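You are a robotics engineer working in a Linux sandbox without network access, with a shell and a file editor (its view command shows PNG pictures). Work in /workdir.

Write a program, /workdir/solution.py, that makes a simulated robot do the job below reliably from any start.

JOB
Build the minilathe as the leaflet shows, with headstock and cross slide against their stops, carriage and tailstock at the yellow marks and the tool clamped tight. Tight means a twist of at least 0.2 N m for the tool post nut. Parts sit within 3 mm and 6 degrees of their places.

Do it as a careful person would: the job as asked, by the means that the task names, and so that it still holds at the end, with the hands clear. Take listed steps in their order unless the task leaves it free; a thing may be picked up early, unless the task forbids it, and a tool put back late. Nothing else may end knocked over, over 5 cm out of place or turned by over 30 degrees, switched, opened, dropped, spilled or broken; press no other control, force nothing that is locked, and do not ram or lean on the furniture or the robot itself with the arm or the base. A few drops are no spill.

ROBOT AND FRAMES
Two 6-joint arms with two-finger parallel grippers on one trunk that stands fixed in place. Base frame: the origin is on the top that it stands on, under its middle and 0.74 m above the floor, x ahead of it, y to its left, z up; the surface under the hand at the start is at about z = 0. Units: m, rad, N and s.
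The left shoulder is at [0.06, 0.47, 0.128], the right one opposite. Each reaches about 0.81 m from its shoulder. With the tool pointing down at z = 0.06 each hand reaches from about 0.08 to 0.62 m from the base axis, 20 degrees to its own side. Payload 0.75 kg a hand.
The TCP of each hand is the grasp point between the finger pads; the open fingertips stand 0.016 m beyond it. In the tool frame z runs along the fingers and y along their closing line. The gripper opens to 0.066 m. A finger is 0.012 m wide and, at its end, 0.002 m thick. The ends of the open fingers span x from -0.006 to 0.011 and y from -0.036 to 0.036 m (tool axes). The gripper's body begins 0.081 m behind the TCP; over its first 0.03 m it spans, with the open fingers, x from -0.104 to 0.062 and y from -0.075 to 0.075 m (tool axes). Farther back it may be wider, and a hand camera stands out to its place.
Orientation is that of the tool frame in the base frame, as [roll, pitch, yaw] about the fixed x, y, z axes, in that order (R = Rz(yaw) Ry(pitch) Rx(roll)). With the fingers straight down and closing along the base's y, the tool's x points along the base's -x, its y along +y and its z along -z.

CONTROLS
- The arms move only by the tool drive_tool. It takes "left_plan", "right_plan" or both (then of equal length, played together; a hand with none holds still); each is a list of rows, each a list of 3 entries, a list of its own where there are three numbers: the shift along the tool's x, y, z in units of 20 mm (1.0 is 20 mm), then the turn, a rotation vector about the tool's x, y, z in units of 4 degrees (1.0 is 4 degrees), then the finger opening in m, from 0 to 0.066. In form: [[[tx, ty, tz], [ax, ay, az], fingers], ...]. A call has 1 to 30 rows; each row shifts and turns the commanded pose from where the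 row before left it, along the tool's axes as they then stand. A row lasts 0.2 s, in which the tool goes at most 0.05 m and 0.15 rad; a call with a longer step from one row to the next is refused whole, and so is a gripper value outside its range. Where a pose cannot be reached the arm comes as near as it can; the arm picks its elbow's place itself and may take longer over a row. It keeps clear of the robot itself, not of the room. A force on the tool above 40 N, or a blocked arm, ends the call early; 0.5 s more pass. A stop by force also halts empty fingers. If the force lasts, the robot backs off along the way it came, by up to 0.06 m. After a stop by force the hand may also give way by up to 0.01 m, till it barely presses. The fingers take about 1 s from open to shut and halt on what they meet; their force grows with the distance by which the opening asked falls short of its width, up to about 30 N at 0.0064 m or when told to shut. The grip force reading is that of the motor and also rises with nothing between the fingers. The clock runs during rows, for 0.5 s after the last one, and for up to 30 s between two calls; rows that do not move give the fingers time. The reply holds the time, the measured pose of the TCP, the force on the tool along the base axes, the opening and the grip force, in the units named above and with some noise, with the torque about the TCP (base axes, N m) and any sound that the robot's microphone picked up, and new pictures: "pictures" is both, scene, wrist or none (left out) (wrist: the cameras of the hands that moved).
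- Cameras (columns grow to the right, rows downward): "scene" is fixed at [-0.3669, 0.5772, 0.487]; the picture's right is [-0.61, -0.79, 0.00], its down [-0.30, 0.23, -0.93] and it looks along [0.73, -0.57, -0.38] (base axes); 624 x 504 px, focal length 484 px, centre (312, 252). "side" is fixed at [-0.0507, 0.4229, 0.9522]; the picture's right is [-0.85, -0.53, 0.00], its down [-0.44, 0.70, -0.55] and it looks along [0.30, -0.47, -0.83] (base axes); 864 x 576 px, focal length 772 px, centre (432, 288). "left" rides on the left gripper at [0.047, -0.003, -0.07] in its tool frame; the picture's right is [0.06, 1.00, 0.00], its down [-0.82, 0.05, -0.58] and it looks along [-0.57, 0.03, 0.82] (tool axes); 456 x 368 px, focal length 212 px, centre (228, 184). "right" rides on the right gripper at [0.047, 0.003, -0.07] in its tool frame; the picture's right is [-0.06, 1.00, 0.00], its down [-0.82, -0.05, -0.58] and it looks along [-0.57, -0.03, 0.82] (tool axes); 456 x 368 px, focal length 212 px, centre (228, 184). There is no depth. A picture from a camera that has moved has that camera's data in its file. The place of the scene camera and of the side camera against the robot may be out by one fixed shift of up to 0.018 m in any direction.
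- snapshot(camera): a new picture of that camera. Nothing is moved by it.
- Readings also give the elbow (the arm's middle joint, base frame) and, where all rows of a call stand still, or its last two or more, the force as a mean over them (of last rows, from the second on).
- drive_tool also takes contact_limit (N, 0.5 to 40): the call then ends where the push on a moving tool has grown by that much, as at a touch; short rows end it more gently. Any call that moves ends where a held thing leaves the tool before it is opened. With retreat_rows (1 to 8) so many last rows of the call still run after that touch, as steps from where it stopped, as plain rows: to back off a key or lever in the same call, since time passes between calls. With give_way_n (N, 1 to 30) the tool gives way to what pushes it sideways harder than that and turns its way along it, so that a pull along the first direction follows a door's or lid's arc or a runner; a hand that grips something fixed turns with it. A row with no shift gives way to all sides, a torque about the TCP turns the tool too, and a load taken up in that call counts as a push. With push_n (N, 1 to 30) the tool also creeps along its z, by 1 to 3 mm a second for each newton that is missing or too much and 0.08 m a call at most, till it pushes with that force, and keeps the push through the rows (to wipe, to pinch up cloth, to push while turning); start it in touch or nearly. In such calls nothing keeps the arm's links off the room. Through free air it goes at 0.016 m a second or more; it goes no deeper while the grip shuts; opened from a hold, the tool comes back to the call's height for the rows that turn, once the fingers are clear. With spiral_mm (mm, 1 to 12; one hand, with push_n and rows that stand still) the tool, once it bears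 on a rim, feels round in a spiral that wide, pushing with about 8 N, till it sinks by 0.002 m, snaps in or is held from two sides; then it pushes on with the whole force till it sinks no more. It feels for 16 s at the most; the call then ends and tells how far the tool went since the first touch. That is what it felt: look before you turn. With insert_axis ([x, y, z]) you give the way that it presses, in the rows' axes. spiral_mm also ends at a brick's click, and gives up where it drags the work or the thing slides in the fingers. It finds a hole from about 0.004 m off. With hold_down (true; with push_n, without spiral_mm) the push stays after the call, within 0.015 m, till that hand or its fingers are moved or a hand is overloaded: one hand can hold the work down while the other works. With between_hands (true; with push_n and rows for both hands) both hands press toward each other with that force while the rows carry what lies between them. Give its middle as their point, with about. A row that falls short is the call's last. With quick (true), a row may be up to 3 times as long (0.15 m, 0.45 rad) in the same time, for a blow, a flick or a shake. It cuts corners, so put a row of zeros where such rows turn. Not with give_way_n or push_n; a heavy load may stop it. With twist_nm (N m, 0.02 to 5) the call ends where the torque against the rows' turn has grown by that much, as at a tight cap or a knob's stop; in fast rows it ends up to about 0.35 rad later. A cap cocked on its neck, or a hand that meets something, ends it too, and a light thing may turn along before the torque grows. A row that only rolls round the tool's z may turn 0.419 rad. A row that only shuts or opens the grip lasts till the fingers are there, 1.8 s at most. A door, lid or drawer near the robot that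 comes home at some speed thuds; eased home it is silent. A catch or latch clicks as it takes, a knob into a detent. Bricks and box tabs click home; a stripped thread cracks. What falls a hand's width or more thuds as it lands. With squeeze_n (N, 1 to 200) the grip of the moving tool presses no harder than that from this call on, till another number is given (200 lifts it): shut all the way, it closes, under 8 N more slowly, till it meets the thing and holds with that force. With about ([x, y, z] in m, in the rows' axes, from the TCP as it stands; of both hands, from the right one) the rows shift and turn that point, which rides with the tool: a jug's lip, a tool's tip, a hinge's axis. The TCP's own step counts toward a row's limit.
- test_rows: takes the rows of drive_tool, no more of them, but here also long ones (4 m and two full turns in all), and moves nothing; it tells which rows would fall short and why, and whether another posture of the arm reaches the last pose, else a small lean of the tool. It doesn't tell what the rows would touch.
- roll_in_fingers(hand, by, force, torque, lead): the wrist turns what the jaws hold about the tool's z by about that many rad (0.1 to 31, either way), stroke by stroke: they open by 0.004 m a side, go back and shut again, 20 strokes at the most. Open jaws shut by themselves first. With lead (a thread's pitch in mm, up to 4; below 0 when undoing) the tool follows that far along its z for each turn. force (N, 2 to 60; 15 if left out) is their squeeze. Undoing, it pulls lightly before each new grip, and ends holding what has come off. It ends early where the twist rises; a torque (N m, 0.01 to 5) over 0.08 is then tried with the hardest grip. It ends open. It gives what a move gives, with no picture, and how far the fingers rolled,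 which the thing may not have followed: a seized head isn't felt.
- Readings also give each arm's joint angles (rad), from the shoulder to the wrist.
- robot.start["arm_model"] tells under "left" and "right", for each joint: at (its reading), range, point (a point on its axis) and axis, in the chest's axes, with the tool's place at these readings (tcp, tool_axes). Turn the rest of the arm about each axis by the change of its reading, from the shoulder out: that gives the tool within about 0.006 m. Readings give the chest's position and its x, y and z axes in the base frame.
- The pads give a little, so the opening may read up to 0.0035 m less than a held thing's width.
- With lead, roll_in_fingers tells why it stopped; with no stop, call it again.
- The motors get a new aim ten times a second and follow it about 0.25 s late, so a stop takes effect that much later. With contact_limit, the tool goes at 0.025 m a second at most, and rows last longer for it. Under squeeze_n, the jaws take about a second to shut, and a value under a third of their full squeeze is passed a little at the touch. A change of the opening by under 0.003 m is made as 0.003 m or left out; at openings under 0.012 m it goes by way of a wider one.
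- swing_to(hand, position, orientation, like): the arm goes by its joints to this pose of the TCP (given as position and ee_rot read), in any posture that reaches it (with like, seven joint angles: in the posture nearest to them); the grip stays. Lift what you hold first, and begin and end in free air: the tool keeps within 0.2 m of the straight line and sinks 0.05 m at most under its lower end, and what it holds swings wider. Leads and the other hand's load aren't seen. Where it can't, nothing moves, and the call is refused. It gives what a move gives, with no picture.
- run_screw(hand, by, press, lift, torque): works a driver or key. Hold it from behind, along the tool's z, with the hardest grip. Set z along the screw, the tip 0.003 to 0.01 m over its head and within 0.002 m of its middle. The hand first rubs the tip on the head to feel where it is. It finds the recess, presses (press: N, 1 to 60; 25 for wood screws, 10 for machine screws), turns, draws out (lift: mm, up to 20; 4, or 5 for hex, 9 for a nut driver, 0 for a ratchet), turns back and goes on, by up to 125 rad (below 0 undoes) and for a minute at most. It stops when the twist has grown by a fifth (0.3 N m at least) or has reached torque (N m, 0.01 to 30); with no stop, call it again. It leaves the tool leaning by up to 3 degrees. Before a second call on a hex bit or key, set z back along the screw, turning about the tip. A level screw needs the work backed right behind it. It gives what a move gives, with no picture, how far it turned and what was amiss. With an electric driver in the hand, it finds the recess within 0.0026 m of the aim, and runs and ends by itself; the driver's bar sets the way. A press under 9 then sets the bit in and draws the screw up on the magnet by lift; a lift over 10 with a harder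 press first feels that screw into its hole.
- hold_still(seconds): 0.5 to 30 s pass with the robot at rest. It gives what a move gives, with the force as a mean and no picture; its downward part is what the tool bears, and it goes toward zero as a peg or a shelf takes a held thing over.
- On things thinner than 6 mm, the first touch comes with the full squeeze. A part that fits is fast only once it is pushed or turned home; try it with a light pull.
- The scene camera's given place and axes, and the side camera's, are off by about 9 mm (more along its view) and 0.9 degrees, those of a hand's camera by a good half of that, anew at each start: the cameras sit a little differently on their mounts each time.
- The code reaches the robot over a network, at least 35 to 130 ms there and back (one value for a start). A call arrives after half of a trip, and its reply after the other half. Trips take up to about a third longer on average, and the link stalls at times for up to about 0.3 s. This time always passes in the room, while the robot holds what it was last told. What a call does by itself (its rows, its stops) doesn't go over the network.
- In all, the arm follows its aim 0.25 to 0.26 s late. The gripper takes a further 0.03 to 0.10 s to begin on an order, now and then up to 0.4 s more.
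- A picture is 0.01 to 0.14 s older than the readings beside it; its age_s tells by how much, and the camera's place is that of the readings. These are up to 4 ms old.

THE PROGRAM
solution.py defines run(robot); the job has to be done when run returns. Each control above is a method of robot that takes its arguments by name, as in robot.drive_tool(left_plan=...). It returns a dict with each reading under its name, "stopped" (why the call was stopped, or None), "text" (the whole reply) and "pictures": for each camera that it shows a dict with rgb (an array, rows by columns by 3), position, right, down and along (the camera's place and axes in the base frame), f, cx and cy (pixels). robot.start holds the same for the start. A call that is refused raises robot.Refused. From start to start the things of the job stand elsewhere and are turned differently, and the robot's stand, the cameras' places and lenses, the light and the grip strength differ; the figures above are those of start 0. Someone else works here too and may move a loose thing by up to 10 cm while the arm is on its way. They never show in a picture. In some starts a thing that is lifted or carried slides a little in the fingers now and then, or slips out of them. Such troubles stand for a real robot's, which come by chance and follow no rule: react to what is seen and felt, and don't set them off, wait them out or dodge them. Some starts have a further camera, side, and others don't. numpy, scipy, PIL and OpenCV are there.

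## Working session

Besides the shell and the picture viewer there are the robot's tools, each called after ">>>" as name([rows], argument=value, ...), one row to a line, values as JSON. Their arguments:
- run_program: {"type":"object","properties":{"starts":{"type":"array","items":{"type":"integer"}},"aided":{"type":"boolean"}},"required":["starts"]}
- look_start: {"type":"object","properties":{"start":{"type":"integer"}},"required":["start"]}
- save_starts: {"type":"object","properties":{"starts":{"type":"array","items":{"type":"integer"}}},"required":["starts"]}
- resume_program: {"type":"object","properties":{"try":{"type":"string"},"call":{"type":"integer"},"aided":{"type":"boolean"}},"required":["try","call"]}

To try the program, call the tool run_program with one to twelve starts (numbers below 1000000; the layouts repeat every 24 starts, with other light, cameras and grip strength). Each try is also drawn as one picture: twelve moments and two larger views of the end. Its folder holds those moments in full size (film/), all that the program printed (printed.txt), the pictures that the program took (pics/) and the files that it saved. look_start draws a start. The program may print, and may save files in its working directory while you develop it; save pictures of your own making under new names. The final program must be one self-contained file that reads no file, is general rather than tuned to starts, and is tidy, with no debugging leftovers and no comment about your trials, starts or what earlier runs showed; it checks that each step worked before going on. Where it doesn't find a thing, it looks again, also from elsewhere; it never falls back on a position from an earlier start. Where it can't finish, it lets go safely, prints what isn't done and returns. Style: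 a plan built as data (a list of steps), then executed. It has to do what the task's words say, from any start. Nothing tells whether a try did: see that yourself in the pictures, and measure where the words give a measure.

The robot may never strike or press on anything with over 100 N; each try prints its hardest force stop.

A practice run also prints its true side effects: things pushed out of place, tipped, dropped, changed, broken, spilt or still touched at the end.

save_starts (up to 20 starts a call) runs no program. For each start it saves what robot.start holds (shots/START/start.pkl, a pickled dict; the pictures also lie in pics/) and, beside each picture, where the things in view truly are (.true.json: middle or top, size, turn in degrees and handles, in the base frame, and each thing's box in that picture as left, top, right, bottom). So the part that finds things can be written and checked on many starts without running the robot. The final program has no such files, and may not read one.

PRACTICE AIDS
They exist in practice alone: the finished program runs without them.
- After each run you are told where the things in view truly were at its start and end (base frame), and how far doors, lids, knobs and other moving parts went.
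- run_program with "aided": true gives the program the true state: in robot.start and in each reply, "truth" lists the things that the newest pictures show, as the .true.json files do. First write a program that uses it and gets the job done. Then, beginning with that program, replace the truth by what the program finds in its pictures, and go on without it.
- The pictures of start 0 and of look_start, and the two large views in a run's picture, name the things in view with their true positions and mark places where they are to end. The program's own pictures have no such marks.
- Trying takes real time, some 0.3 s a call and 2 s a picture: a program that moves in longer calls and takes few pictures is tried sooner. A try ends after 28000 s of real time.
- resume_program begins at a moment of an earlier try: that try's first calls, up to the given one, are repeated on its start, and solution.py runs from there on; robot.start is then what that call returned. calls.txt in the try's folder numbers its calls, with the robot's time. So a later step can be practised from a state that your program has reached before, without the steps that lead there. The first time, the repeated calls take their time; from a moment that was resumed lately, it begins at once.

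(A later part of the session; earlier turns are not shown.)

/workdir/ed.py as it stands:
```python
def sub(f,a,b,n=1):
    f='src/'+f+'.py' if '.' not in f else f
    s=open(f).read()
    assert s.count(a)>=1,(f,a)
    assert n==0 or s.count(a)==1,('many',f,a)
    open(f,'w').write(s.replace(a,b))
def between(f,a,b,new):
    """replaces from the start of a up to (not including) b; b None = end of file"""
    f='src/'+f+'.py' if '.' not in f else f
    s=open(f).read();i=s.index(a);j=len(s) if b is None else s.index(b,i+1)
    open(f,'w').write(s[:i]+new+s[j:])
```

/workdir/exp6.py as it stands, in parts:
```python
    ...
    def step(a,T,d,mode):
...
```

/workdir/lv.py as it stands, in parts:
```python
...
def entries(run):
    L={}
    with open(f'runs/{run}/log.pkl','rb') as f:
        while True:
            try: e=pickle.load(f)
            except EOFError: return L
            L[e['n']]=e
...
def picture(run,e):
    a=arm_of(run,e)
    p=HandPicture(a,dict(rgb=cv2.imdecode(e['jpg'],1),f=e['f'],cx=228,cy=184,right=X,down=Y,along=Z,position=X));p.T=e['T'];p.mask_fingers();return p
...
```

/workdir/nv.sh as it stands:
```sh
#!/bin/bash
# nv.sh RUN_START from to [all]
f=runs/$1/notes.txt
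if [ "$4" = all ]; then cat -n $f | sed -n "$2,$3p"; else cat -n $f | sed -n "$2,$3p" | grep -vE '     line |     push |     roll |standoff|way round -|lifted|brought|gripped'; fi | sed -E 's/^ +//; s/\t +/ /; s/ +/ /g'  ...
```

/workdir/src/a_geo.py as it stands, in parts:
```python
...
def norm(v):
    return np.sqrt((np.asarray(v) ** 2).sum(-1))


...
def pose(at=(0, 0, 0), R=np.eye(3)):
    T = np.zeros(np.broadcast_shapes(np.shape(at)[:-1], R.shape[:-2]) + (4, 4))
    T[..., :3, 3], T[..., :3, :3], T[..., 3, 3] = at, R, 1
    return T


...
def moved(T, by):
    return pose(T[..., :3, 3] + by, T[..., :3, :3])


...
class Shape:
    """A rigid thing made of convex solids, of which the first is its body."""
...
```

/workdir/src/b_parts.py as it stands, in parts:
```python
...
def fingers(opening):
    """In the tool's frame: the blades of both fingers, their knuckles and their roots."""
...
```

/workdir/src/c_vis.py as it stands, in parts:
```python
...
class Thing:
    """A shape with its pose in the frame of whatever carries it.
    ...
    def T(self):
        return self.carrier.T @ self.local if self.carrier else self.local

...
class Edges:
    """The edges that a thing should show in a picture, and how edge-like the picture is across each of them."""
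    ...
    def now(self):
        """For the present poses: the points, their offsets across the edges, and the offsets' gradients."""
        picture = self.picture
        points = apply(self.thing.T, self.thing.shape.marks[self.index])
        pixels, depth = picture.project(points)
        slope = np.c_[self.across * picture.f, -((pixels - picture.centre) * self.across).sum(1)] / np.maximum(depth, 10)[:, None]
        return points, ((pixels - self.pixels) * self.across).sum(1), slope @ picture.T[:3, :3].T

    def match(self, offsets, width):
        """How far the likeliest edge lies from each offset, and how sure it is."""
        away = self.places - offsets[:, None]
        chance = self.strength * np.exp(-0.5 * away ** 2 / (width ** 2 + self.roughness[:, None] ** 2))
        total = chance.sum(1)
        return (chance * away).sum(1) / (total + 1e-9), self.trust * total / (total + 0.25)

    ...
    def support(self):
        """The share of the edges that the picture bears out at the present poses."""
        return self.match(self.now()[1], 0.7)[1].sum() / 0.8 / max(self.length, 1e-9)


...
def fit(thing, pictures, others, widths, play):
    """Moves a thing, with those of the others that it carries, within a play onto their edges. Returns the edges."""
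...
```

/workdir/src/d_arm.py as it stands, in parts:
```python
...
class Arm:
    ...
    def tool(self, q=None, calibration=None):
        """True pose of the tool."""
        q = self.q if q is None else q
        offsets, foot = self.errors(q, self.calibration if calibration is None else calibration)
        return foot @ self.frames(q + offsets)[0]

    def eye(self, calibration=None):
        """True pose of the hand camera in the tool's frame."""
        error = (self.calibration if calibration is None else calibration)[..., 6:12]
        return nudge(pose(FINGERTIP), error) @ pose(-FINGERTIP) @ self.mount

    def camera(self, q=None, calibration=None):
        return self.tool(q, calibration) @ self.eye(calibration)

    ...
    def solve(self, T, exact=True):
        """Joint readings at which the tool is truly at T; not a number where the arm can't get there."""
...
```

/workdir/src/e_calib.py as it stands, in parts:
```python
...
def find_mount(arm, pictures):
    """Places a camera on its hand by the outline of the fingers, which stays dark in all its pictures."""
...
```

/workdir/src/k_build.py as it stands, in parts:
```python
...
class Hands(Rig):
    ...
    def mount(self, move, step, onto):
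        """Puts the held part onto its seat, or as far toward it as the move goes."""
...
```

View /workdir/v/a.png

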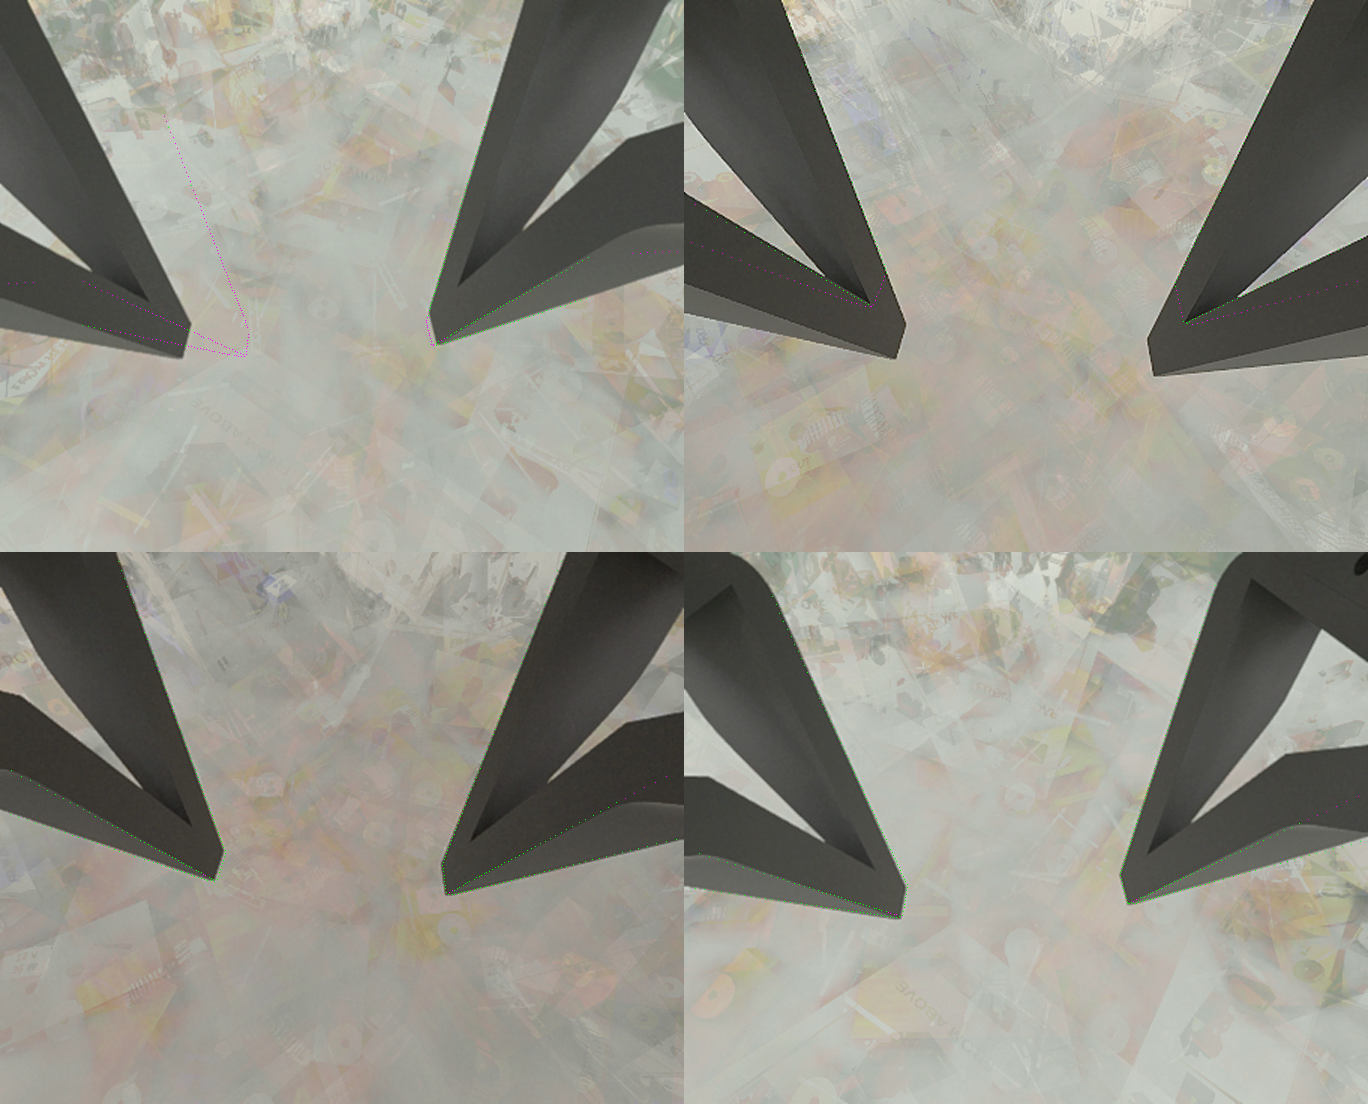

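```bash
cd /workdir; cat > e6.py <<'E'
from ed import *
between('src/e_calib.py','def find_mount','def table_colour','''def find_mount(arm, pictures):
    """Places a camera on its hand by the outline of the fingers, which stays dark in all its pictures."""
    view = copy(pictures[-1])
    view.rgb = np.percentile([p.rgb for p in pictures], 75, axis=0).astype(np.uint8)
    hand, fits = Thing("hand", Shape(*fingers(view.width)), arm.tool(view.q)), []
    for arm.mount in moved(arm.mount, np.array(list(product((-8, 0, 8), repeat=3)))):
        for width in (10, 7, 5, 3, 2, 1, 1):
            view.T = arm.camera(view.q)
            edges = Edges(view, hand, [hand], 3 * width)
            _, offsets, slopes = edges.now()
            away, weight = edges.match(offsets, width)
            J, weight = -slopes @ hand.T[:3, :3], weight * edges.step.any(1)
            arm.mount = moved(arm.mount, np.linalg.solve(J.T * weight @ J + 0.1 * np.eye(3), J.T @ (weight * away)))
        fits.append((edges.support(), arm.mount))
    FITS[:] = fits  # dev
    arm.mount = max(fits, key=lambda fit: fit[0])[1]


FITS = []  # dev


''')
E
cat ed.py; python3 e6.py; OMP_NUM_THREADS=1 python3 - <<'E'
from lv import *
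import glob,time
for r in sorted(glob.glob('runs/03[01]*'))+sorted(glob.glob('runs/028*')):
    run=r[5:]
    L=entries(run)
    out=r[-2:]
    for arm in('right','left'):
        es=[e for n,e in L.items() if n<28 and e['arm']==arm]; last=[e for n,e in L.items() if e['arm']==arm][-1]
        ps=[picture(run,dict(e,calibration=0*e['calibration'])) for e in es]
        for p in ps: p.usable[3:-3,3:-3]=1
        t=time.time(); a=ps[-1].arm; find_mount(a,ps)
        m=a.mount[:3,3]; good=[s for s,M in FITS if norm(M[:3,3]-m)<1.5]; bad=[s for s,M in FITS if norm(M[:3,3]-m)>=1.5]
        out+=f"  {arm} {m} d {norm(m-last['mount'][:3,3]):.1f} n {len(good)} s {max(good):.2f} bad {max(bad,default=0):.2f} {time.time()-t:.1f}s"
    print(out)
E
```

```text
def sub(f,a,b,n=1):
    f='src/'+f+'.py' if '.' not in f else f
    s=open(f).read()
    assert s.count(a)>=1,(f,a)
    assert n==0 or s.count(a)==1,('many',f,a)
    open(f,'w').write(s.replace(a,b))
def between(f,a,b,new):
    """replaces from the start of a up to (not including) b; b None = end of file"""
    f='src/'+f+'.py' if '.' not in f else f
    s=open(f).read();i=s.index(a);j=len(s) if b is None else s.index(b,i+1)
    open(f,'w').write(s[:i]+new+s[j:])
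26  right [ 50.82   5.37 -75.81] d 0.0 n 7 s 0.96 bad 0.59 2.1s  left [ 50.08  -5.6  -71.8 ] d 0.0 n 10 s 0.90 bad 0.52 1.8s
28  right [ 47.45   4.67 -64.65] d 0.0 n 9 s 0.96 bad 0.58 1.6s  left [ 40.34  -3.35 -71.49] d 0.0 n 7 s 0.97 bad 0.57 1.3s
30  right [ 42.53   1.29 -70.26] d 0.0 n 9 s 0.90 bad 0.56 1.8s  left [ 52.63  -2.3  -74.29] d 0.0 n 9 s 0.92 bad 0.51 1.5s
32  right [ 45.48   4.41 -77.81] d 0.0 n 5 s 0.96 bad 0.63 3.6s  left [ 46.13  -0.05 -65.65] d 0.0 n 9 s 0.97 bad 0.58 2.2s
33  right [ 53.61   3.24 -72.91] d 0.0 n 5 s 0.95 bad 0.55 2.4s  left [ 43.37  -0.27 -65.79] d 0.0 n 9 s 0.94 bad 0.56 1.7s
36  right [ 47.16   3.11 -66.09] d 0.0 n 9 s 0.96 bad 0.61 1.7s  left [ 38.55   0.78 -66.13] d 0.2 n 6 s 0.94 bad 0.54 1.7s
37  right [ 41.18   1.32 -64.88] d 0.0 n 6 s 0.94 bad 0.63 1.7s  left [ 55.8   -1.27 -78.31] d 0.0 n 7 s 0.93 bad 0.56 1.7s
40  right [ 50.86   2.76 -81.31] d 0.0 n 4 s 0.93 bad 0.57 1.8s  left [ 41.75  -5.66 -60.79] d 0.0 n 9 s 0.90 bad 0.59 3.0s
42  right [ 44.32   4.11 -63.53] d 0.0 n 5 s 0.93 bad 0.55 3.0s  left [ 49.9   -1.77 -77.69] d 0.0 n 8 s 0.94 bad 0.59 1.8s
43  right [ 44.74  -0.93 -69.67] d 0.0 n 9 s 0.95 bad 0.55 2.0s  left [ 49.19  -2.44 -66.83] d 0.0 n 9 s 0.88 bad 0.58 1.8s
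44  right [ 47.65   3.62 -64.54] d 0.0 n 8 s 0.93 bad 0.68 1.5s  left [ 54.29 -12.59 -74.93] d 9.4 n 5 s 0.90 bad 0.59 1.5s
45  right [ 45.2   -3.19 -69.81] d 0.0 n 8 s 0.97 bad 0.56 1.5s  left [ 42.72  -5.21 -67.47] d 0.0 n 8 s 0.98 bad 0.56 1.4s
52  right [ 42.76  -2.67 -67.51] d 0.0 n 8 s 0.93 bad 0.60 1.5s  left [ 55.44  -4.35 -78.44] d 0.0 n 8 s 0.91 bad 0.54 1.5s
53  right [ 49.01   0.46 -74.14] d 0.0 n 10 s 0.95 bad 0.59 2.8s  left [ 44.24   2.79 -72.54] d 0.0 n 9 s 0.92 bad 0.62 3.2s
55  right [ 47.08   6.62 -62.73] d 0.0 n 7 s 0.97 bad 0.62 3.2s  left [ 49.19  -1.25 -67.57] d 0.0 n 8 s 0.96 bad 0.61 1.5s
58  right [ 42.02  -0.8  -73.92] d 0.0 n 8 s 0.90 bad 0.53 3.0s  left [ 35.85  -2.01 -64.44] d 21.2 n 3 s 0.94 bad 0.55 3.2s
59  right [ 58.05   7.22 -73.57] d 0.0 n 6 s 0.94 bad 0.59 2.8s  left [ 52.56  -8.18 -79.87] d 0.0 n 8 s 0.93 bad 0.51 2.6s
61  right [ 50.4    0.71 -71.07] d 0.0 n 10 s 0.79 bad 0.55 2.2s  left [ 53.92  -0.16 -74.21] d 0.0 n 9 s 0.91 bad 0.58 1.7s
62  right [ 40.78  -5.52 -63.75] d 30.2 n 5 s 0.85 bad 0.54 1.8s  left [ 46.14  -5.62 -68.  ] d 0.0 n 8 s 0.92 bad 0.55 1.5s
63  right [ 38.26   2.75 -67.18] d 0.4 n 4 s 0.90 bad 0.66 1.5s  left [ 43.43   0.86 -64.14] d 0.0 n 10 s 0.96 bad 0.56 1.5s
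10  right [ 47.34   4.01 -71.92] d 0.0 n 7 s 0.97 bad 0.56 1.5s  left [ 46.6   -6.34 -67.29] d 0.0 n 8 s 0.96 bad 0.60 1.5s
11  right [ 43.91   5.66 -66.04] d 0.0 n 9 s 0.93 bad 0.56 1.6s  left [ 49.77  -6.62 -78.16] d 0.0 n 9 s 0.91 bad 0.68 1.5s
12  right [ 47.85   2.47 -68.83] d 0.0 n 8 s 0.96 bad 0.60 1.5s  left [ 46.73  -4.01 -72.32] d 0.0 n 7 s 0.93 bad 0.55 1.4s
14  right [ 39.4    1.88 -64.32] d 0.0 n 7 s 0.97 bad 0.58 1.5s  left [ 46.6   -5.35 -69.69] d 0.0 n 9 s 0.95 bad 0.56 1.7s
15  right [ 48.08  -0.1  -76.67] d 0.0 n 8 s 0.90 bad 0.62 1.9s  left [ 45.62  -5.98 -66.27] d 0.0 n 8 s 0.90 bad 0.58 1.8s
16  right [ 53.38   6.24 -80.58] d 0.0 n 8 s 0.94 bad 0.52 1.8s  left [ 49.82  -1.56 -67.29] d 0.0 n 7 s 0.97 bad 0.69 1.8s
18  right [ 46.97   4.95 -72.12] d 0.0 n 8 s 0.96 bad 0.59 1.8s  left [ 41.8   -2.89 -64.96] d 0.0 n 7 s 0.89 bad 0.66 1.7s
19  right [ 48.31   6.49 -71.53] d 0.0 n 8 s 0.95 bad 0.58 1.5s  left [ 45.73   3.21 -68.54] d 0.0 n 8 s 0.96 bad 0.55 1.4s
20  right [ 46.3    5.39 -70.01] d 0.0 n 8 s 0.93 bad 0.62 1.7s  left [ 43.66  -3.82 -71.66] d 0.0 n 5 s 0.95 bad 0.64 1.8s
21  right [ 52.94   3.67 -74.86] d 0.0 n 8 s 0.94 bad 0.60 1.8s  left [ 48.78  -4.76 -73.16] d 0.0 n 8 s 0.95 bad 0.55 1.5s
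22  right [ 45.37   2.81 -61.4 ] d 0.0 n 7 s 0.98 bad 0.63 1.3s  left [ 44.17  -0.21 -67.96] d 0.0 n 7 s 0.97 bad 0.66 1.5s
23  right [ 52.02   5.42 -73.02] d 0.0 n 9 s 0.94 bad 0.55 1.5s  left [ 44.36  -4.99 -67.73] d 0.0 n 8 s 0.97 bad 0.55 1.6s
```

```bash
cd /workdir; cat > e7.py <<'E'
from ed import *
sub('e_calib','''    for arm.mount in moved(arm.mount, np.array(list(product((-8, 0, 8), repeat=3)))):
''','''    for mount in arm.mount @ pose(np.array(list(product((-7, 0, 7), (-7, 0, 7), (-11, 0, 11))))):
        arm.mount = mount
''')
E
python3 e7.py; for d in runs/026_* runs/028_* runs/030_* runs/031_*; do echo -n "$d "; [ -f $d/notes.txt ] && tail -n 1 $d/notes.txt | cut -c1-80 || echo; done; ls -l --time-style=full-iso runs/030_start45/ck*.pkl | awk '{print $7,$9}' | sort | head -40; grep STEP runs/030_start45/notes.txt | head -40
```

```text
runs/026_start1   2032 c854 p688 cpu 435.145841925
runs/026_start2   1415 c624 p483 cpu 301.222767512
runs/026_start3   9234 c6301 p6154     push 3.2 -> 11.8 [1.53 0.48 0.  ] 0.8 0 bias [0. 0. 0.] o
runs/026_start6    816 c290 p249 cpu 166.112861604
runs/026_start8    320 c61 p49 cpu 86.209138985
runs/026_start9    710 c248 p219 cpu 172.528215422
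runs/028_start10    351 c70 p53 rss 272 cpu 86.826626021 real 740.1138331890106
runs/028_start11    376 c67 p55 rss 270 cpu 113.487493552 real 818.0590891838074
runs/028_start12    325 c64 p53 rss 269 cpu 78.847393278 real 715.4709389209747
runs/028_start14    334 c67 p55 rss 265 cpu 84.22827488 real 748.3270328044891
runs/028_start15    392 c74 p58 rss 261 cpu 112.3966145 real 868.3353517055511
runs/028_start16    350 c70 p55 rss 270 cpu 82.891227213 real 741.3517451286316
runs/028_start18    353 c64 p53 rss 264 cpu 106.851537057 real 799.5129098892212
runs/028_start19    325 c64 p52 rss 266 cpu 95.938909837 real 773.3368675708771
runs/028_start20    339 c66 p56 rss 271 cpu 98.299940632 real 760.9008238315582
runs/028_start21    369 c68 p55 rss 272 cpu 96.433854129 real 812.9709794521332
runs/028_start22    363 c71 p55 rss 268 cpu 87.839027839 real 763.5067415237427
runs/028_start23    345 c69 p55 rss 269 cpu 81.075996933 real 721.3893918991089
runs/030_start26    951 c354 p288 cpu 321 rss 272 real 2253
runs/030_start28   1492 c556 p401 cpu 383 rss 286 real 3024
runs/030_start30    965 c285 p211 cpu 258 rss 286 real 2078
runs/030_start32    422 c85 p67 cpu 149 rss 267 real 1049
runs/030_start33   1745 c662 p523 cpu 395 rss 275 real 3901
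runs/030_start36   1067 c420 p327 cpu 253 rss 261 real 2388
runs/030_start37    800 c219 p171 cpu 463 rss 289 real 2021
runs/030_start40    985 c348 p273 cpu 227 rss 272 real 2068
runs/030_start42   2154 c648 p529 cpu 414 rss 275 real 3900
runs/030_start43   1325 c437 p348 cpu 297 rss 287 real 2624
runs/030_start44   1464 c519 p401 cpu 317 rss 286 real 2929
runs/030_start45   1575 c655 p511 cpu 388 rss 262 real 3900
runs/031_start52    590 c127 p95 cpu 116 rss 287 real 762
runs/031_start53    639 c141 p110 cpu 135 rss 287 real 830
runs/031_start55    437 c104 p82 cpu 114 rss 275 real 710
runs/031_start58    832 c154 p122 cpu 253 rss 293 real 1224
runs/031_start59    400 c90 p70 cpu 97 rss 272 real 616
runs/031_start61    524 c139 p98 cpu 132 rss 267 real 755
runs/031_start62   3136 c545 p429 cpu 747 rss 302 real 4200
runs/031_start63    440 c105 p80 cpu 115 rss 264 real 693
09:26:47.297103651 runs/030_start45/ck71.pkl
09:28:40.769361185 runs/030_start45/ck102.pkl
09:30:06.601094700 runs/030_start45/ck127.pkl
09:31:11.497474572 runs/030_start45/ck147.pkl
09:32:38.785087866 runs/030_start45/ck173.pkl
09:34:00.645084190 runs/030_start45/ck196.pkl
09:35:41.089986921 runs/030_start45/ck223.pkl
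09:38:32.069438692 runs/030_start45/ck258.pkl
09:39:54.617162299 runs/030_start45/ck276.pkl
09:42:03.624952475 runs/030_start45/ck304.pkl
09:44:54.674534137 runs/030_start45/ck323.pkl
09:45:09.765974623 runs/030_start45/ck326.pkl
09:47:10.241942344 runs/030_start45/ck351.pkl
09:48:36.208649862 runs/030_start45/ck375.pkl
09:50:25.717159914 runs/030_start45/ck399.pkl
09:51:34.048526865 runs/030_start45/ck417.pkl
09:52:33.612939429 runs/030_start45/ck427.pkl
09:53:44.769513129 runs/030_start45/ck436.pkl
09:55:07.401027301 runs/030_start45/ck448.pkl
09:56:22.205023942 runs/030_start45/ck458.pkl
09:57:17.588818611 runs/030_start45/ck469.pkl
09:59:06.897016546 runs/030_start45/ck488.pkl
10:02:12.313008219 runs/030_start45/ck512.pkl
10:06:24.917077224 runs/030_start45/ck541.pkl
10:07:40.440993483 runs/030_start45/ck557.pkl
10:08:49.640596310 runs/030_start45/ck572.pkl
10:09:13.196982129 runs/030_start45/ck576.pkl
10:09:39.896988118 runs/030_start45/ck582.pkl
10:11:16.013668349 runs/030_start45/ck605.pkl
10:12:38.540980096 runs/030_start45/ck625.pkl
10:14:25.844975277 runs/030_start45/ck653.pkl
   378 c71 p55 STEP headstock
   378 c71 p55 STEP headstock
   443 c102 p81 STEP gear
   490 c127 p101 STEP headstock
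   534 c147 p114 STEP chuck
   576 c173 p136 STEP motor
   624 c196 p153 STEP guard
   668 c223 p176 STEP carriage
   735 c258 p206 STEP carriage
   782 c276 p217 STEP slide
   832 c304 p241 STEP headstock
   888 c323 p256 STEP motor
   899 c326 p258 STEP post
   950 c351 p279 STEP tool
   992 c375 p298 STEP ring
  1043 c399 p316 STEP nut
  1081 c417 p332 STEP nut
  1102 c427 p339 STEP nut
  1123 c436 p345 STEP nut
  1147 c448 p354 STEP nut
  1169 c458 p361 STEP nut
  1191 c469 p369 STEP nut
  1225 c488 p385 STEP nut
  1272 c512 p406 STEP nut
  1322 c541 p432 STEP nut
  1343 c557 p443 STEP headstock
  1375 c572 p453 STEP guard
  1389 c576 p455 STEP tailstock
  1407 c582 p458 STEP tailstock
  1460 c605 p474 STEP tailstock
  1505 c625 p489 STEP tailstock
  1558 c653 p511 STEP centre
```

```bash
cd /workdir; cat > t75.py <<'E'
import glob,os,re,numpy as np,sys
for pat in sys.argv[1:]:
  rows=[]
  for d in sorted(glob.glob(f'runs/{pat}*')):
    if not os.path.exists(d+'/notes.txt'): continue
    S={}
    for l in open(d+'/notes.txt'):
        m=re.match(r'\s*(\d+) c(\d+) p(\d+) STEP',l)
        if m and os.path.exists(f'{d}/ck{m[2]}.pkl'): S[int(m[2])]=(int(m[1]),int(m[2]),int(m[3]),os.path.getmtime(f'{d}/ck{m[2]}.pkl'))
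    A=np.array([S[k] for k in sorted(S)][:40])
    if len(A)>2:
        rows+=list(np.diff(A,axis=0)); t=A[-1]-A[0]; print(d,t.round(),round((t[3]-t[0])/t[2],1))
  R=np.array(rows); print(pat,np.linalg.lstsq(R[:,[0,2]],R[:,3],rcond=None)[0])
E
python3 t75.py 026 030; head -c 1500 runs/031_start55/calls.txt; sed -n 60,104p runs/031_start55/calls.txt | cut -c1-100
```

```text
runs/026_start1 [1685.  787.  634. 2748.] 1.7
runs/026_start2 [1057.  550.  426. 1869.] 1.9
runs/026_start3 [ 8327.  5830.  5694. 25609.] 3.0
runs/026_start6 [428. 206. 180. 703.] 1.5
runs/026_start9 [331. 170. 154. 566.] 1.5
026 [-0.25907106  4.91034937]
runs/030_start26 [ 595.  285.  235. 1332.] 3.1
runs/030_start28 [ 877.  450.  315. 1711.] 2.6
runs/030_start30 [358. 171. 119. 682.] 2.7
runs/030_start33 [1366.  589.  464. 2924.] 3.4
runs/030_start36 [ 706.  351.  274. 1421.] 2.6
runs/030_start37 [222. 116.  85. 716.] 5.8
runs/030_start40 [ 605.  277.  218. 1133.] 2.4
runs/030_start42 [ 784.  387.  309. 1552.] 2.5
runs/030_start43 [ 767.  329.  263. 1441.] 2.6
runs/030_start44 [ 839.  389.  297. 1607.] 2.6
runs/030_start45 [1180.  582.  456. 2859.] 3.7
030 [1.01630156 2.84550246]
1 0.8 s swing_to
2 2.1 s drive_tool
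3 2.9 s swing_to
4 3.9 s drive_tool
5 9.2 s drive_tool
6 14.4 s drive_tool
7 17.5 s drive_tool
8 22.7 s drive_tool
9 24.9 s drive_tool
10 30.0 s drive_tool
11 33.1 s drive_tool
12 38.4 s drive_tool
13 41.8 s drive_tool
14 47.1 s drive_tool
15 50.1 s drive_tool
16 55.4 s drive_tool
17 57.6 s drive_tool
18 62.6 s drive_tool
19 65.7 s drive_tool
20 70.9 s drive_tool
21 76.0 s drive_tool
22 80.4 s drive_tool
23 85.7 s drive_tool
24 88.7 s drive_tool
25 94.0 s drive_tool
26 97.4 s drive_tool
27 102.7 s drive_tool
28 105.7 s drive_tool
29 111.0 s drive_tool
30 113.2 s drive_tool
31 118.2 s drive_tool
32 121.3 s drive_tool
33 126.5 s drive_tool
34 131.4 s drive_tool
35 165.6 s drive_tool
36 172.7 s drive_tool
37 180.4 s drive_tool
38 183.7 s drive_tool
39 188.3 s drive_tool
40 193.3 s drive_tool
41 198.3 s drive_tool
42 208.0 s drive_tool
43 211.1 s drive_tool
44 218.7 s drive_tool
45 220.7 s drive_tool
46 224.8 s drive_tool
47 231.1 s drive_tool
48 238.3 s drive_tool
49 239.5 s drive_tool
50 245.1 s drive_tool
51 254.3 s drive_tool
52 261.8 s drive_tool
53 263.2 s drive_tool
54 271.5 s drive_tool
55 277.5 s drive_tool
56 283.4 s drive_tool
57 290.3 s drive_tool
58 295.9 s drive_tool
59 304.7 s drive_tool
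60 311.8 s drive_tool
61 312.6 s drive_tool
62 318.8 s drive_tool
63 325.0 s drive_tool
64 332.7 s drive_tool
65 340.9 s drive_tool
66 344.8 s drive_tool
67 349.5 s drive_tool
68 357.1 s drive_tool
69 362.9 s drive_tool
70 370.3 s drive_tool
71 360 311.8 s drive_tool
61 312.6 s drive_tool
62 318.8 s drive_tool
63 325.0 s drive_tool
64 332.7 s drive_tool
65 340.9 s drive_tool
66 344.8 s drive_tool
67 349.5 s drive_tool
68 357.1 s drive_tool
69 362.9 s drive_tool
70 370.3 s drive_tool
71 377.8 s drive_tool
72 379.2 s drive_tool
73 380.8 s drive_tool
74 382.2 s drive_tool
75 383.3 s drive_tool
76 384.5 s drive_tool
77 385.6 s drive_tool
78 387.5 s drive_tool
79 388.7 s drive_tool
80 390.2 s drive_tool
81 397.4 s drive_tool
82 399.0 s drive_tool
83 400.4 s drive_tool
84 401.6 s drive_tool
85 402.8 s drive_tool
86 404.1 s drive_tool
87 405.3 s drive_tool
88 406.5 s drive_tool
89 407.8 s drive_tool
90 410.4 s drive_tool
91 411.8 s drive_tool
92 413.7 s drive_tool
93 415.7 s drive_tool
94 417.8 s drive_tool
95 419.8 s drive_tool
96 421.8 s drive_tool
97 423.9 s drive_tool
98 425.4 s drive_tool
99 426.7 s drive_tool
100 427.7 s drive_tool
101 428.9 s drive_tool
102 430.4 s drive_tool
103 431.9 s drive_tool
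104 437.0 s drive_tool
```

```bash
cd /workdir; W=200 ./nv.sh 031_start61 20 62 all; echo; W=170 ./nv.sh 031_start52 22 34 all; echo;  W=170 ./nv.sh 031_start59 22 31 all; echo; W=150 ./nv.sh 031_start53 1 48 | grep -v 'way round'
```

```text
20 368 c68 p55 close ring [367.02 -58.46 4.45] 3 [('ring', 1570, 0.83)]
21 368 c68 p55 STEP headstock
22 368 c68 p55 DRAG right 6 [[ 1. -0.05 0. 260.38]
23 [ 0.05 1. 0. -239.02]] []
24 386 c74 p59 gripped [-0.22 -0.22 1.27 0.11 0.06 -0.03] 0.90/413 width 45.9 45.6
25 388 c76 p60 drag [4. 0.18 0. ] [ 7.71 2.43 -0. ] pull 11.0 at 59.7 21.7 force [-21.5, -11.8, 1.3] [ 190.67 -240.95] 3.3 0.90/372 45.9
26 391 c78 p61 drag [ 9.81 -1.56 0. ] [ 6.86 1.07 -0. ] pull 8.0 at 62.6 21.6 force [-23.2, -8.9, 0.4] [ 195.25 -240.39] 3.8 0.90/369 45.9
27 393 c80 p62 drag [ 9.56 -0.9 0. ] [7.25 1.28 0. ] pull 8.3 at 65.2 21.5 force [-21.9, -9.9, -0.1] [ 200.48 -239.69] 4.3 0.90/363 45.9
28 396 c82 p63 drag [ 9.86 -2.15 0. ] [ 3.3 0.33 -0. ] pull 8.4 at 67.5 21.9 force [-24.1, -10.5, 0.6] [ 202.97 -239.48] 4.4 0.90/361 45.9
29 399 c84 p64 drag [ 5.91 -1.73 0. ] [5.08 0.17 0. ] pull 10.1 at 68.5 21.9 force [-21.1, -6.6, 0.1] [ 207.62 -239.75] 4.8 0.90/354 45.9
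30 401 c86 p65 drag [ 7.03 -3.44 0. ] [ 6.25 -1.81 -0. ] pull 10.0 at 69.2 21.9 force [-18.9, -4.0, -0.8] [ 213.84 -241.79] 4.8 0.89/352 45.9
31 404 c88 p66 drag [ 9.38 -0.67 0. ] [11.59 2.99 0. ] pull 9.7 at 69.6 21.9 force [-18.2, -6.9, -1.0] [ 224.85 -240.3 ] 6.0 0.88/348 45.9
32 406 c90 p67 drag [14.16 -2.34 0. ] [12.78 1.96 -0. ] pull 7.9 at 70.5 22.0 force [-19.9, -6.0, -1.4] [ 236.18 -239.57] 6.8 0.89/346 45.9
33 409 c92 p68 drag [ 9.65 -5.24 0. ] [ 5.4 -1.15 -0. ] pull 7.5 at 72.4 21.9 force [-21.0, -4.6, -1.7] [ 241.15 -240.83] 6.9 0.89/351 45.9
34 412 c94 p69 drag [ 8.17 -1.41 0. ] [6.92 1.28 0. ] pull 8.5 at 72.9 21.7 force [-22.0, -7.6, 0.0] [ 247.88 -240.28] 7.5 0.87/347 45.9
35 414 c96 p70 drag [ 9.03 -3.28 0. ] [ 9.49 -0.85 0. ] pull 8.4 at 73.7 21.8 force [-17.1, -4.2, -2.6] [ 257.28 -241.6 ] 7.8 0.86/344 45.9
36 417 c98 p71 drag [ 3.7 -3.88 0. ] [ 0.76 -1.2 -0. ] pull 7.5 at 74.0 21.9 force [-14.9, -0.3, -4.9] [ 258.17 -242.65] 7.6 0.86/349 45.9
37 436 c105 p74 STEP headstock
38 436 c105 p74 STEP headstock
39 436 c105 p74 plan headstock right cost 2.0 stop 0 w 45 tilt 15 15
40 457 c108 p75 standoff right [-0.07 -0.5 1.27 -0.19 -0.54 -0.46] 0.92/296
41 463 c112 p78 gripped [-0.21 0.3 0.51 0.08 0.34 -0.04] 0.87/297 width 45.6 45.4
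42 465 c114 p79 lifted [ 0.72 -0.3 -1.5 0.04 0.08 0.44] 0.80/287 trim [-0.04 0.11 -0.05 0.04 -0.02 -0.04]
43 465 c114 p79 plan headstock right cost 1.0 stop 0 w 46 tilt 14 15
44 479 c116 p80 brought [ 1.97 -0.47 0.16 -0.08 0.27 0.19] 0.81/293 slip [-0.02 0.24 -0.11 -0.2 0.05 -0.01]
45 481 c117 p81 line 5.6 [ 0.1 -0.73 12.13] 0.3 0.79/291 0.69/103
46 482 c118 p82 line 4.2 [-0.14 1.05 -0.34] 0.1 0.81/294 0.68/121
47 484 c119 p83 line 1.3 [ 0.01 -0.1 -2.44] 0.4 0.82/295 0.69/128
48 485 c120 p84 line 2.5 [-0.06 0.42 -0.48] 0.1 0.81/298 0.68/121
49 486 c121 p85 push 4.0 -> 258.9 [ 0.05 -0.4 0.22] 0.3 0 bias [0. 0. 0.4] onto [-0.03 -0.01 -0. ] 0.82/297 0.69/136
50 488 c122 p86 push 1.5 -> 256.8 [ 0.04 -0.31 0.69] 0.3 0 bias [ 0.02 -0.12 0.52] onto [-0.02 -0.13 -0. ] 0.82/298 0.69/137
51 489 c123 p87 push 7.4 -> 248.9 [-0.02 0.17 0.54] 0.2 0 bias [ 0. -0.01 0.53] onto [-0.01 -0.08 -0. ] 0.83/300 0.71/142
52 491 c124 p88 push 23.2 -> 225.8 [ 0.06 -0.48 0.66] 0.2 0 bias [ 0.03 -0.19 0.58] onto [ 0.49 -0.03 0. ] 0.81/311 0.68/255
53 493 c125 p89 push 40.0 -> 185.6 [ 0.05 -0.38 0.74] 0.4 0 bias [ 0.04 -0.27 0.65] onto [0.5 0.01 0. ] 0.77/302 0.81/264
54 495 c126 p90 push 40.0 -> 146.8 [ 0.06 -0.49 0.68] 0.5 0 bias [ 0.05 -0.36 0.66] onto [0.46 0.05 0. ] 0.79/305 0.81/202
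55 497 c127 p91 push 40.0 -> 105.9 [ 0.06 -0.44 0.84] 0.4 0 bias [ 0.05 -0.39 0.73] onto [0.43 0.09 0. ] 0.75/298 0.89/182
56 499 c128 p92 push 40.0 -> 67.6 [ 0.06 -0.42 0.95] 0.5 0 bias [ 0.05 -0.4 0.82] onto [0.27 0.12 0. ] 0.77/300 0.91/169
57 501 c129 p93 push 40.0 -> 29.9 [ 0.05 -0.35 1.06] 0.5 0 bias [ 0.05 -0.38 0.91] onto [0.23 0.13 0. ] 0.76/298 0.91/193
58 503 c130 p94 push 30.7 -> 1.0 [ 0.04 -0.32 0.92] 0.8 0 bias [ 0.05 -0.35 0.92] onto [0.27 0.07 0. ] 0.76/300 0.92/210
59 504 c131 p95 push 1.8 -> 1.1 [ 0.04 -0.31 0.88] 0.7 1 bias [ 0.04 -0.34 0.9 ] onto [0.28 0.03 0. ] 0.76/299 0.92/209
60 507 c132 p96 push 1.9 -> 1.0 [ 0.04 -0.31 0.81] 0.6 2 bias [ 0.04 -0.33 0.86] onto [0.28 0.05 0. ] 0.77/300 0.93/214
61 514 c137 p98 released 0.9 [ 0.01 -0.07 0.14] 0.2 0.81/271 home [0. 0. 0.]
62	Traceback (most recent call last):

22 537 c106 p83 STEP headstock
23 537 c106 p83 DRAG right 16 [[ -0.31 -0.95 0. 274.47]
24 [ 0.95 -0.31 0. -172.24]] ['post', 'nut']
25 537 c106 p83 ASIDE post
26 537 c106 p83 plan post right cost 7.5 rest 0 w 30 tilt 30 30
27 560 c110 p84 standoff right [ 0.3 0.96 0.71 0.44 -0.79 -0.07] 0.84/136
28 565 c114 p87 gripped [ 0.93 0.15 0.77 0.15 0.32 -0.36] 0.75/182 width 29.4 29.8
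29 568 c116 p88 lifted [ 0.29 0.67 -0.11 -0.66 -0.66 -0.19] 0.91/136 trim [ 0. 0.01 0.01 0.01 -0.1 -0.01]
30 568 c116 p88 plan post right cost 3.8 rest 0 w 29 tilt 30 31
31 574 c117 p89 brought [-0.15 0.56 2.24 -0.11 -0.06 0.07] 0.88/131 slip [-0.01 0.11 0. -0.3 0.03 -0.02]
32 580 c122 p94 down [-0.35 0.34 0.09 0.11 -0.06 0.21]
33 584 c126 p95 lies [-0.45 0.52 -0.77 0.1 0.11 0.01] 0.88/135
34	Traceback (most recent call last):

22 354 c68 p55 STEP headstock
23 354 c68 p55 plan headstock right cost 13.3 rest 0 w 45 tilt 23 45
24 366 c70 p56 standoff right [1.67 0.11 1.08 0.5 1.02 0.49] 0.90/262
25 374 c76 p61 gripped [-0.5 0.1 -0.02 -0.1 -0.2 0.13] 0.90/150 width 45.8 45.4
26 376 c78 p62 lifted [ 0.17 -0.49 -0.97 -0.18 -0.01 0.24] 0.89/146 trim [ 0. 0.13 -0.11 0. 0.13 0.02]
27 376 c78 p62 plan headstock right cost 11.6 rest 0 w 46 tilt 22 45
28 382 c79 p63 brought [ 0.29 -0.31 1.94 -0.36 -0.05 -0.03] 0.77/146 slip [-0.04 0.05 -0.19 0.02 -0.05 -0.05]
29 388 c84 p68 down [ 1.14 0.24 0.48 0.04 -0.24 0.31]
30 395 c89 p70 lies [ 1.16 0.26 -0.2 -0.2 0.06 0.3 ] 0.87/235
31	Traceback (most recent call last):

1 131 c34 p28 missing ['headstock', 'motor', 'carriage', 'slide', 'post', 'ring', 'nut', 'tailstock', 'stop']
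2 131 c34 p28 rough [[('post', 1295, 0.84)], [('carriage', 3171, 0.83)], [('motor', 3609, 0.9), ('headstock', 1353, 0.72), ('tailstock', 1702, 0.56)],
4 185 c39 p31 close ring [307.95 7.31 3.39] 3 [('ring', 1458, 0.9)]
6 208 c43 p34 close nut [455.18 18.98 5.57] 3 [('nut', 1528, 0.89)]
8 226 c46 p37 close post [155.22 45.14 6.07] 3 [('post', 2702, 0.83)]
10 244 c50 p40 close slide [318.03 78.09 21.64] 3 [('slide', 2761, 0.81)]
12 263 c53 p43 close motor [200.92 184.62 19.34] 3 [('motor', -4184, 0.34), ('headstock', -6700, 0.19), ('tailstock', -5301, 0.18), ('ring', 142, 0.39
14 308 c59 p46 close stop [ 395.79 -595.84 18.51] 3 [('stop', 3726, 0.87)]
16 331 c64 p49 close tailstock [ 494.46 -427.73 31.57] 3 [('tailstock', 5407, 0.84), ('headstock', 3268, 0.49), ('motor', 1634, 0.42)]
18 353 c68 p52 close headstock [ 423.83 -400.96 49.85] 3 [('headstock', 3380, 0.8), ('motor', 1151, 0.59), ('tailstock', 2201, 0.59)]
20 374 c71 p55 close carriage [ 303.54 -396.19 28.89] 3 [('carriage', 4255, 0.8)]
21 548 c105 p83 rough [[('motor', 2743, 0.88)]]
23 569 c108 p86 close motor [134.98 211.2 18.97] 3 [('motor', 6371, 0.87)]
24 569 c108 p86 STEP headstock
25 569 c108 p86 STEP headstock
26 569 c108 p86 plan headstock right cost 2.6 stop 0 w 45 tilt 15 15
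30 594 c117 p91 plan headstock right cost 1.6 stop 0 w 46 tilt 15 15
48 630 c139 p110 released 0.5 [0.07 0.16 0.23] 0.6 0.80/269 home [0. 0. 0.]
```

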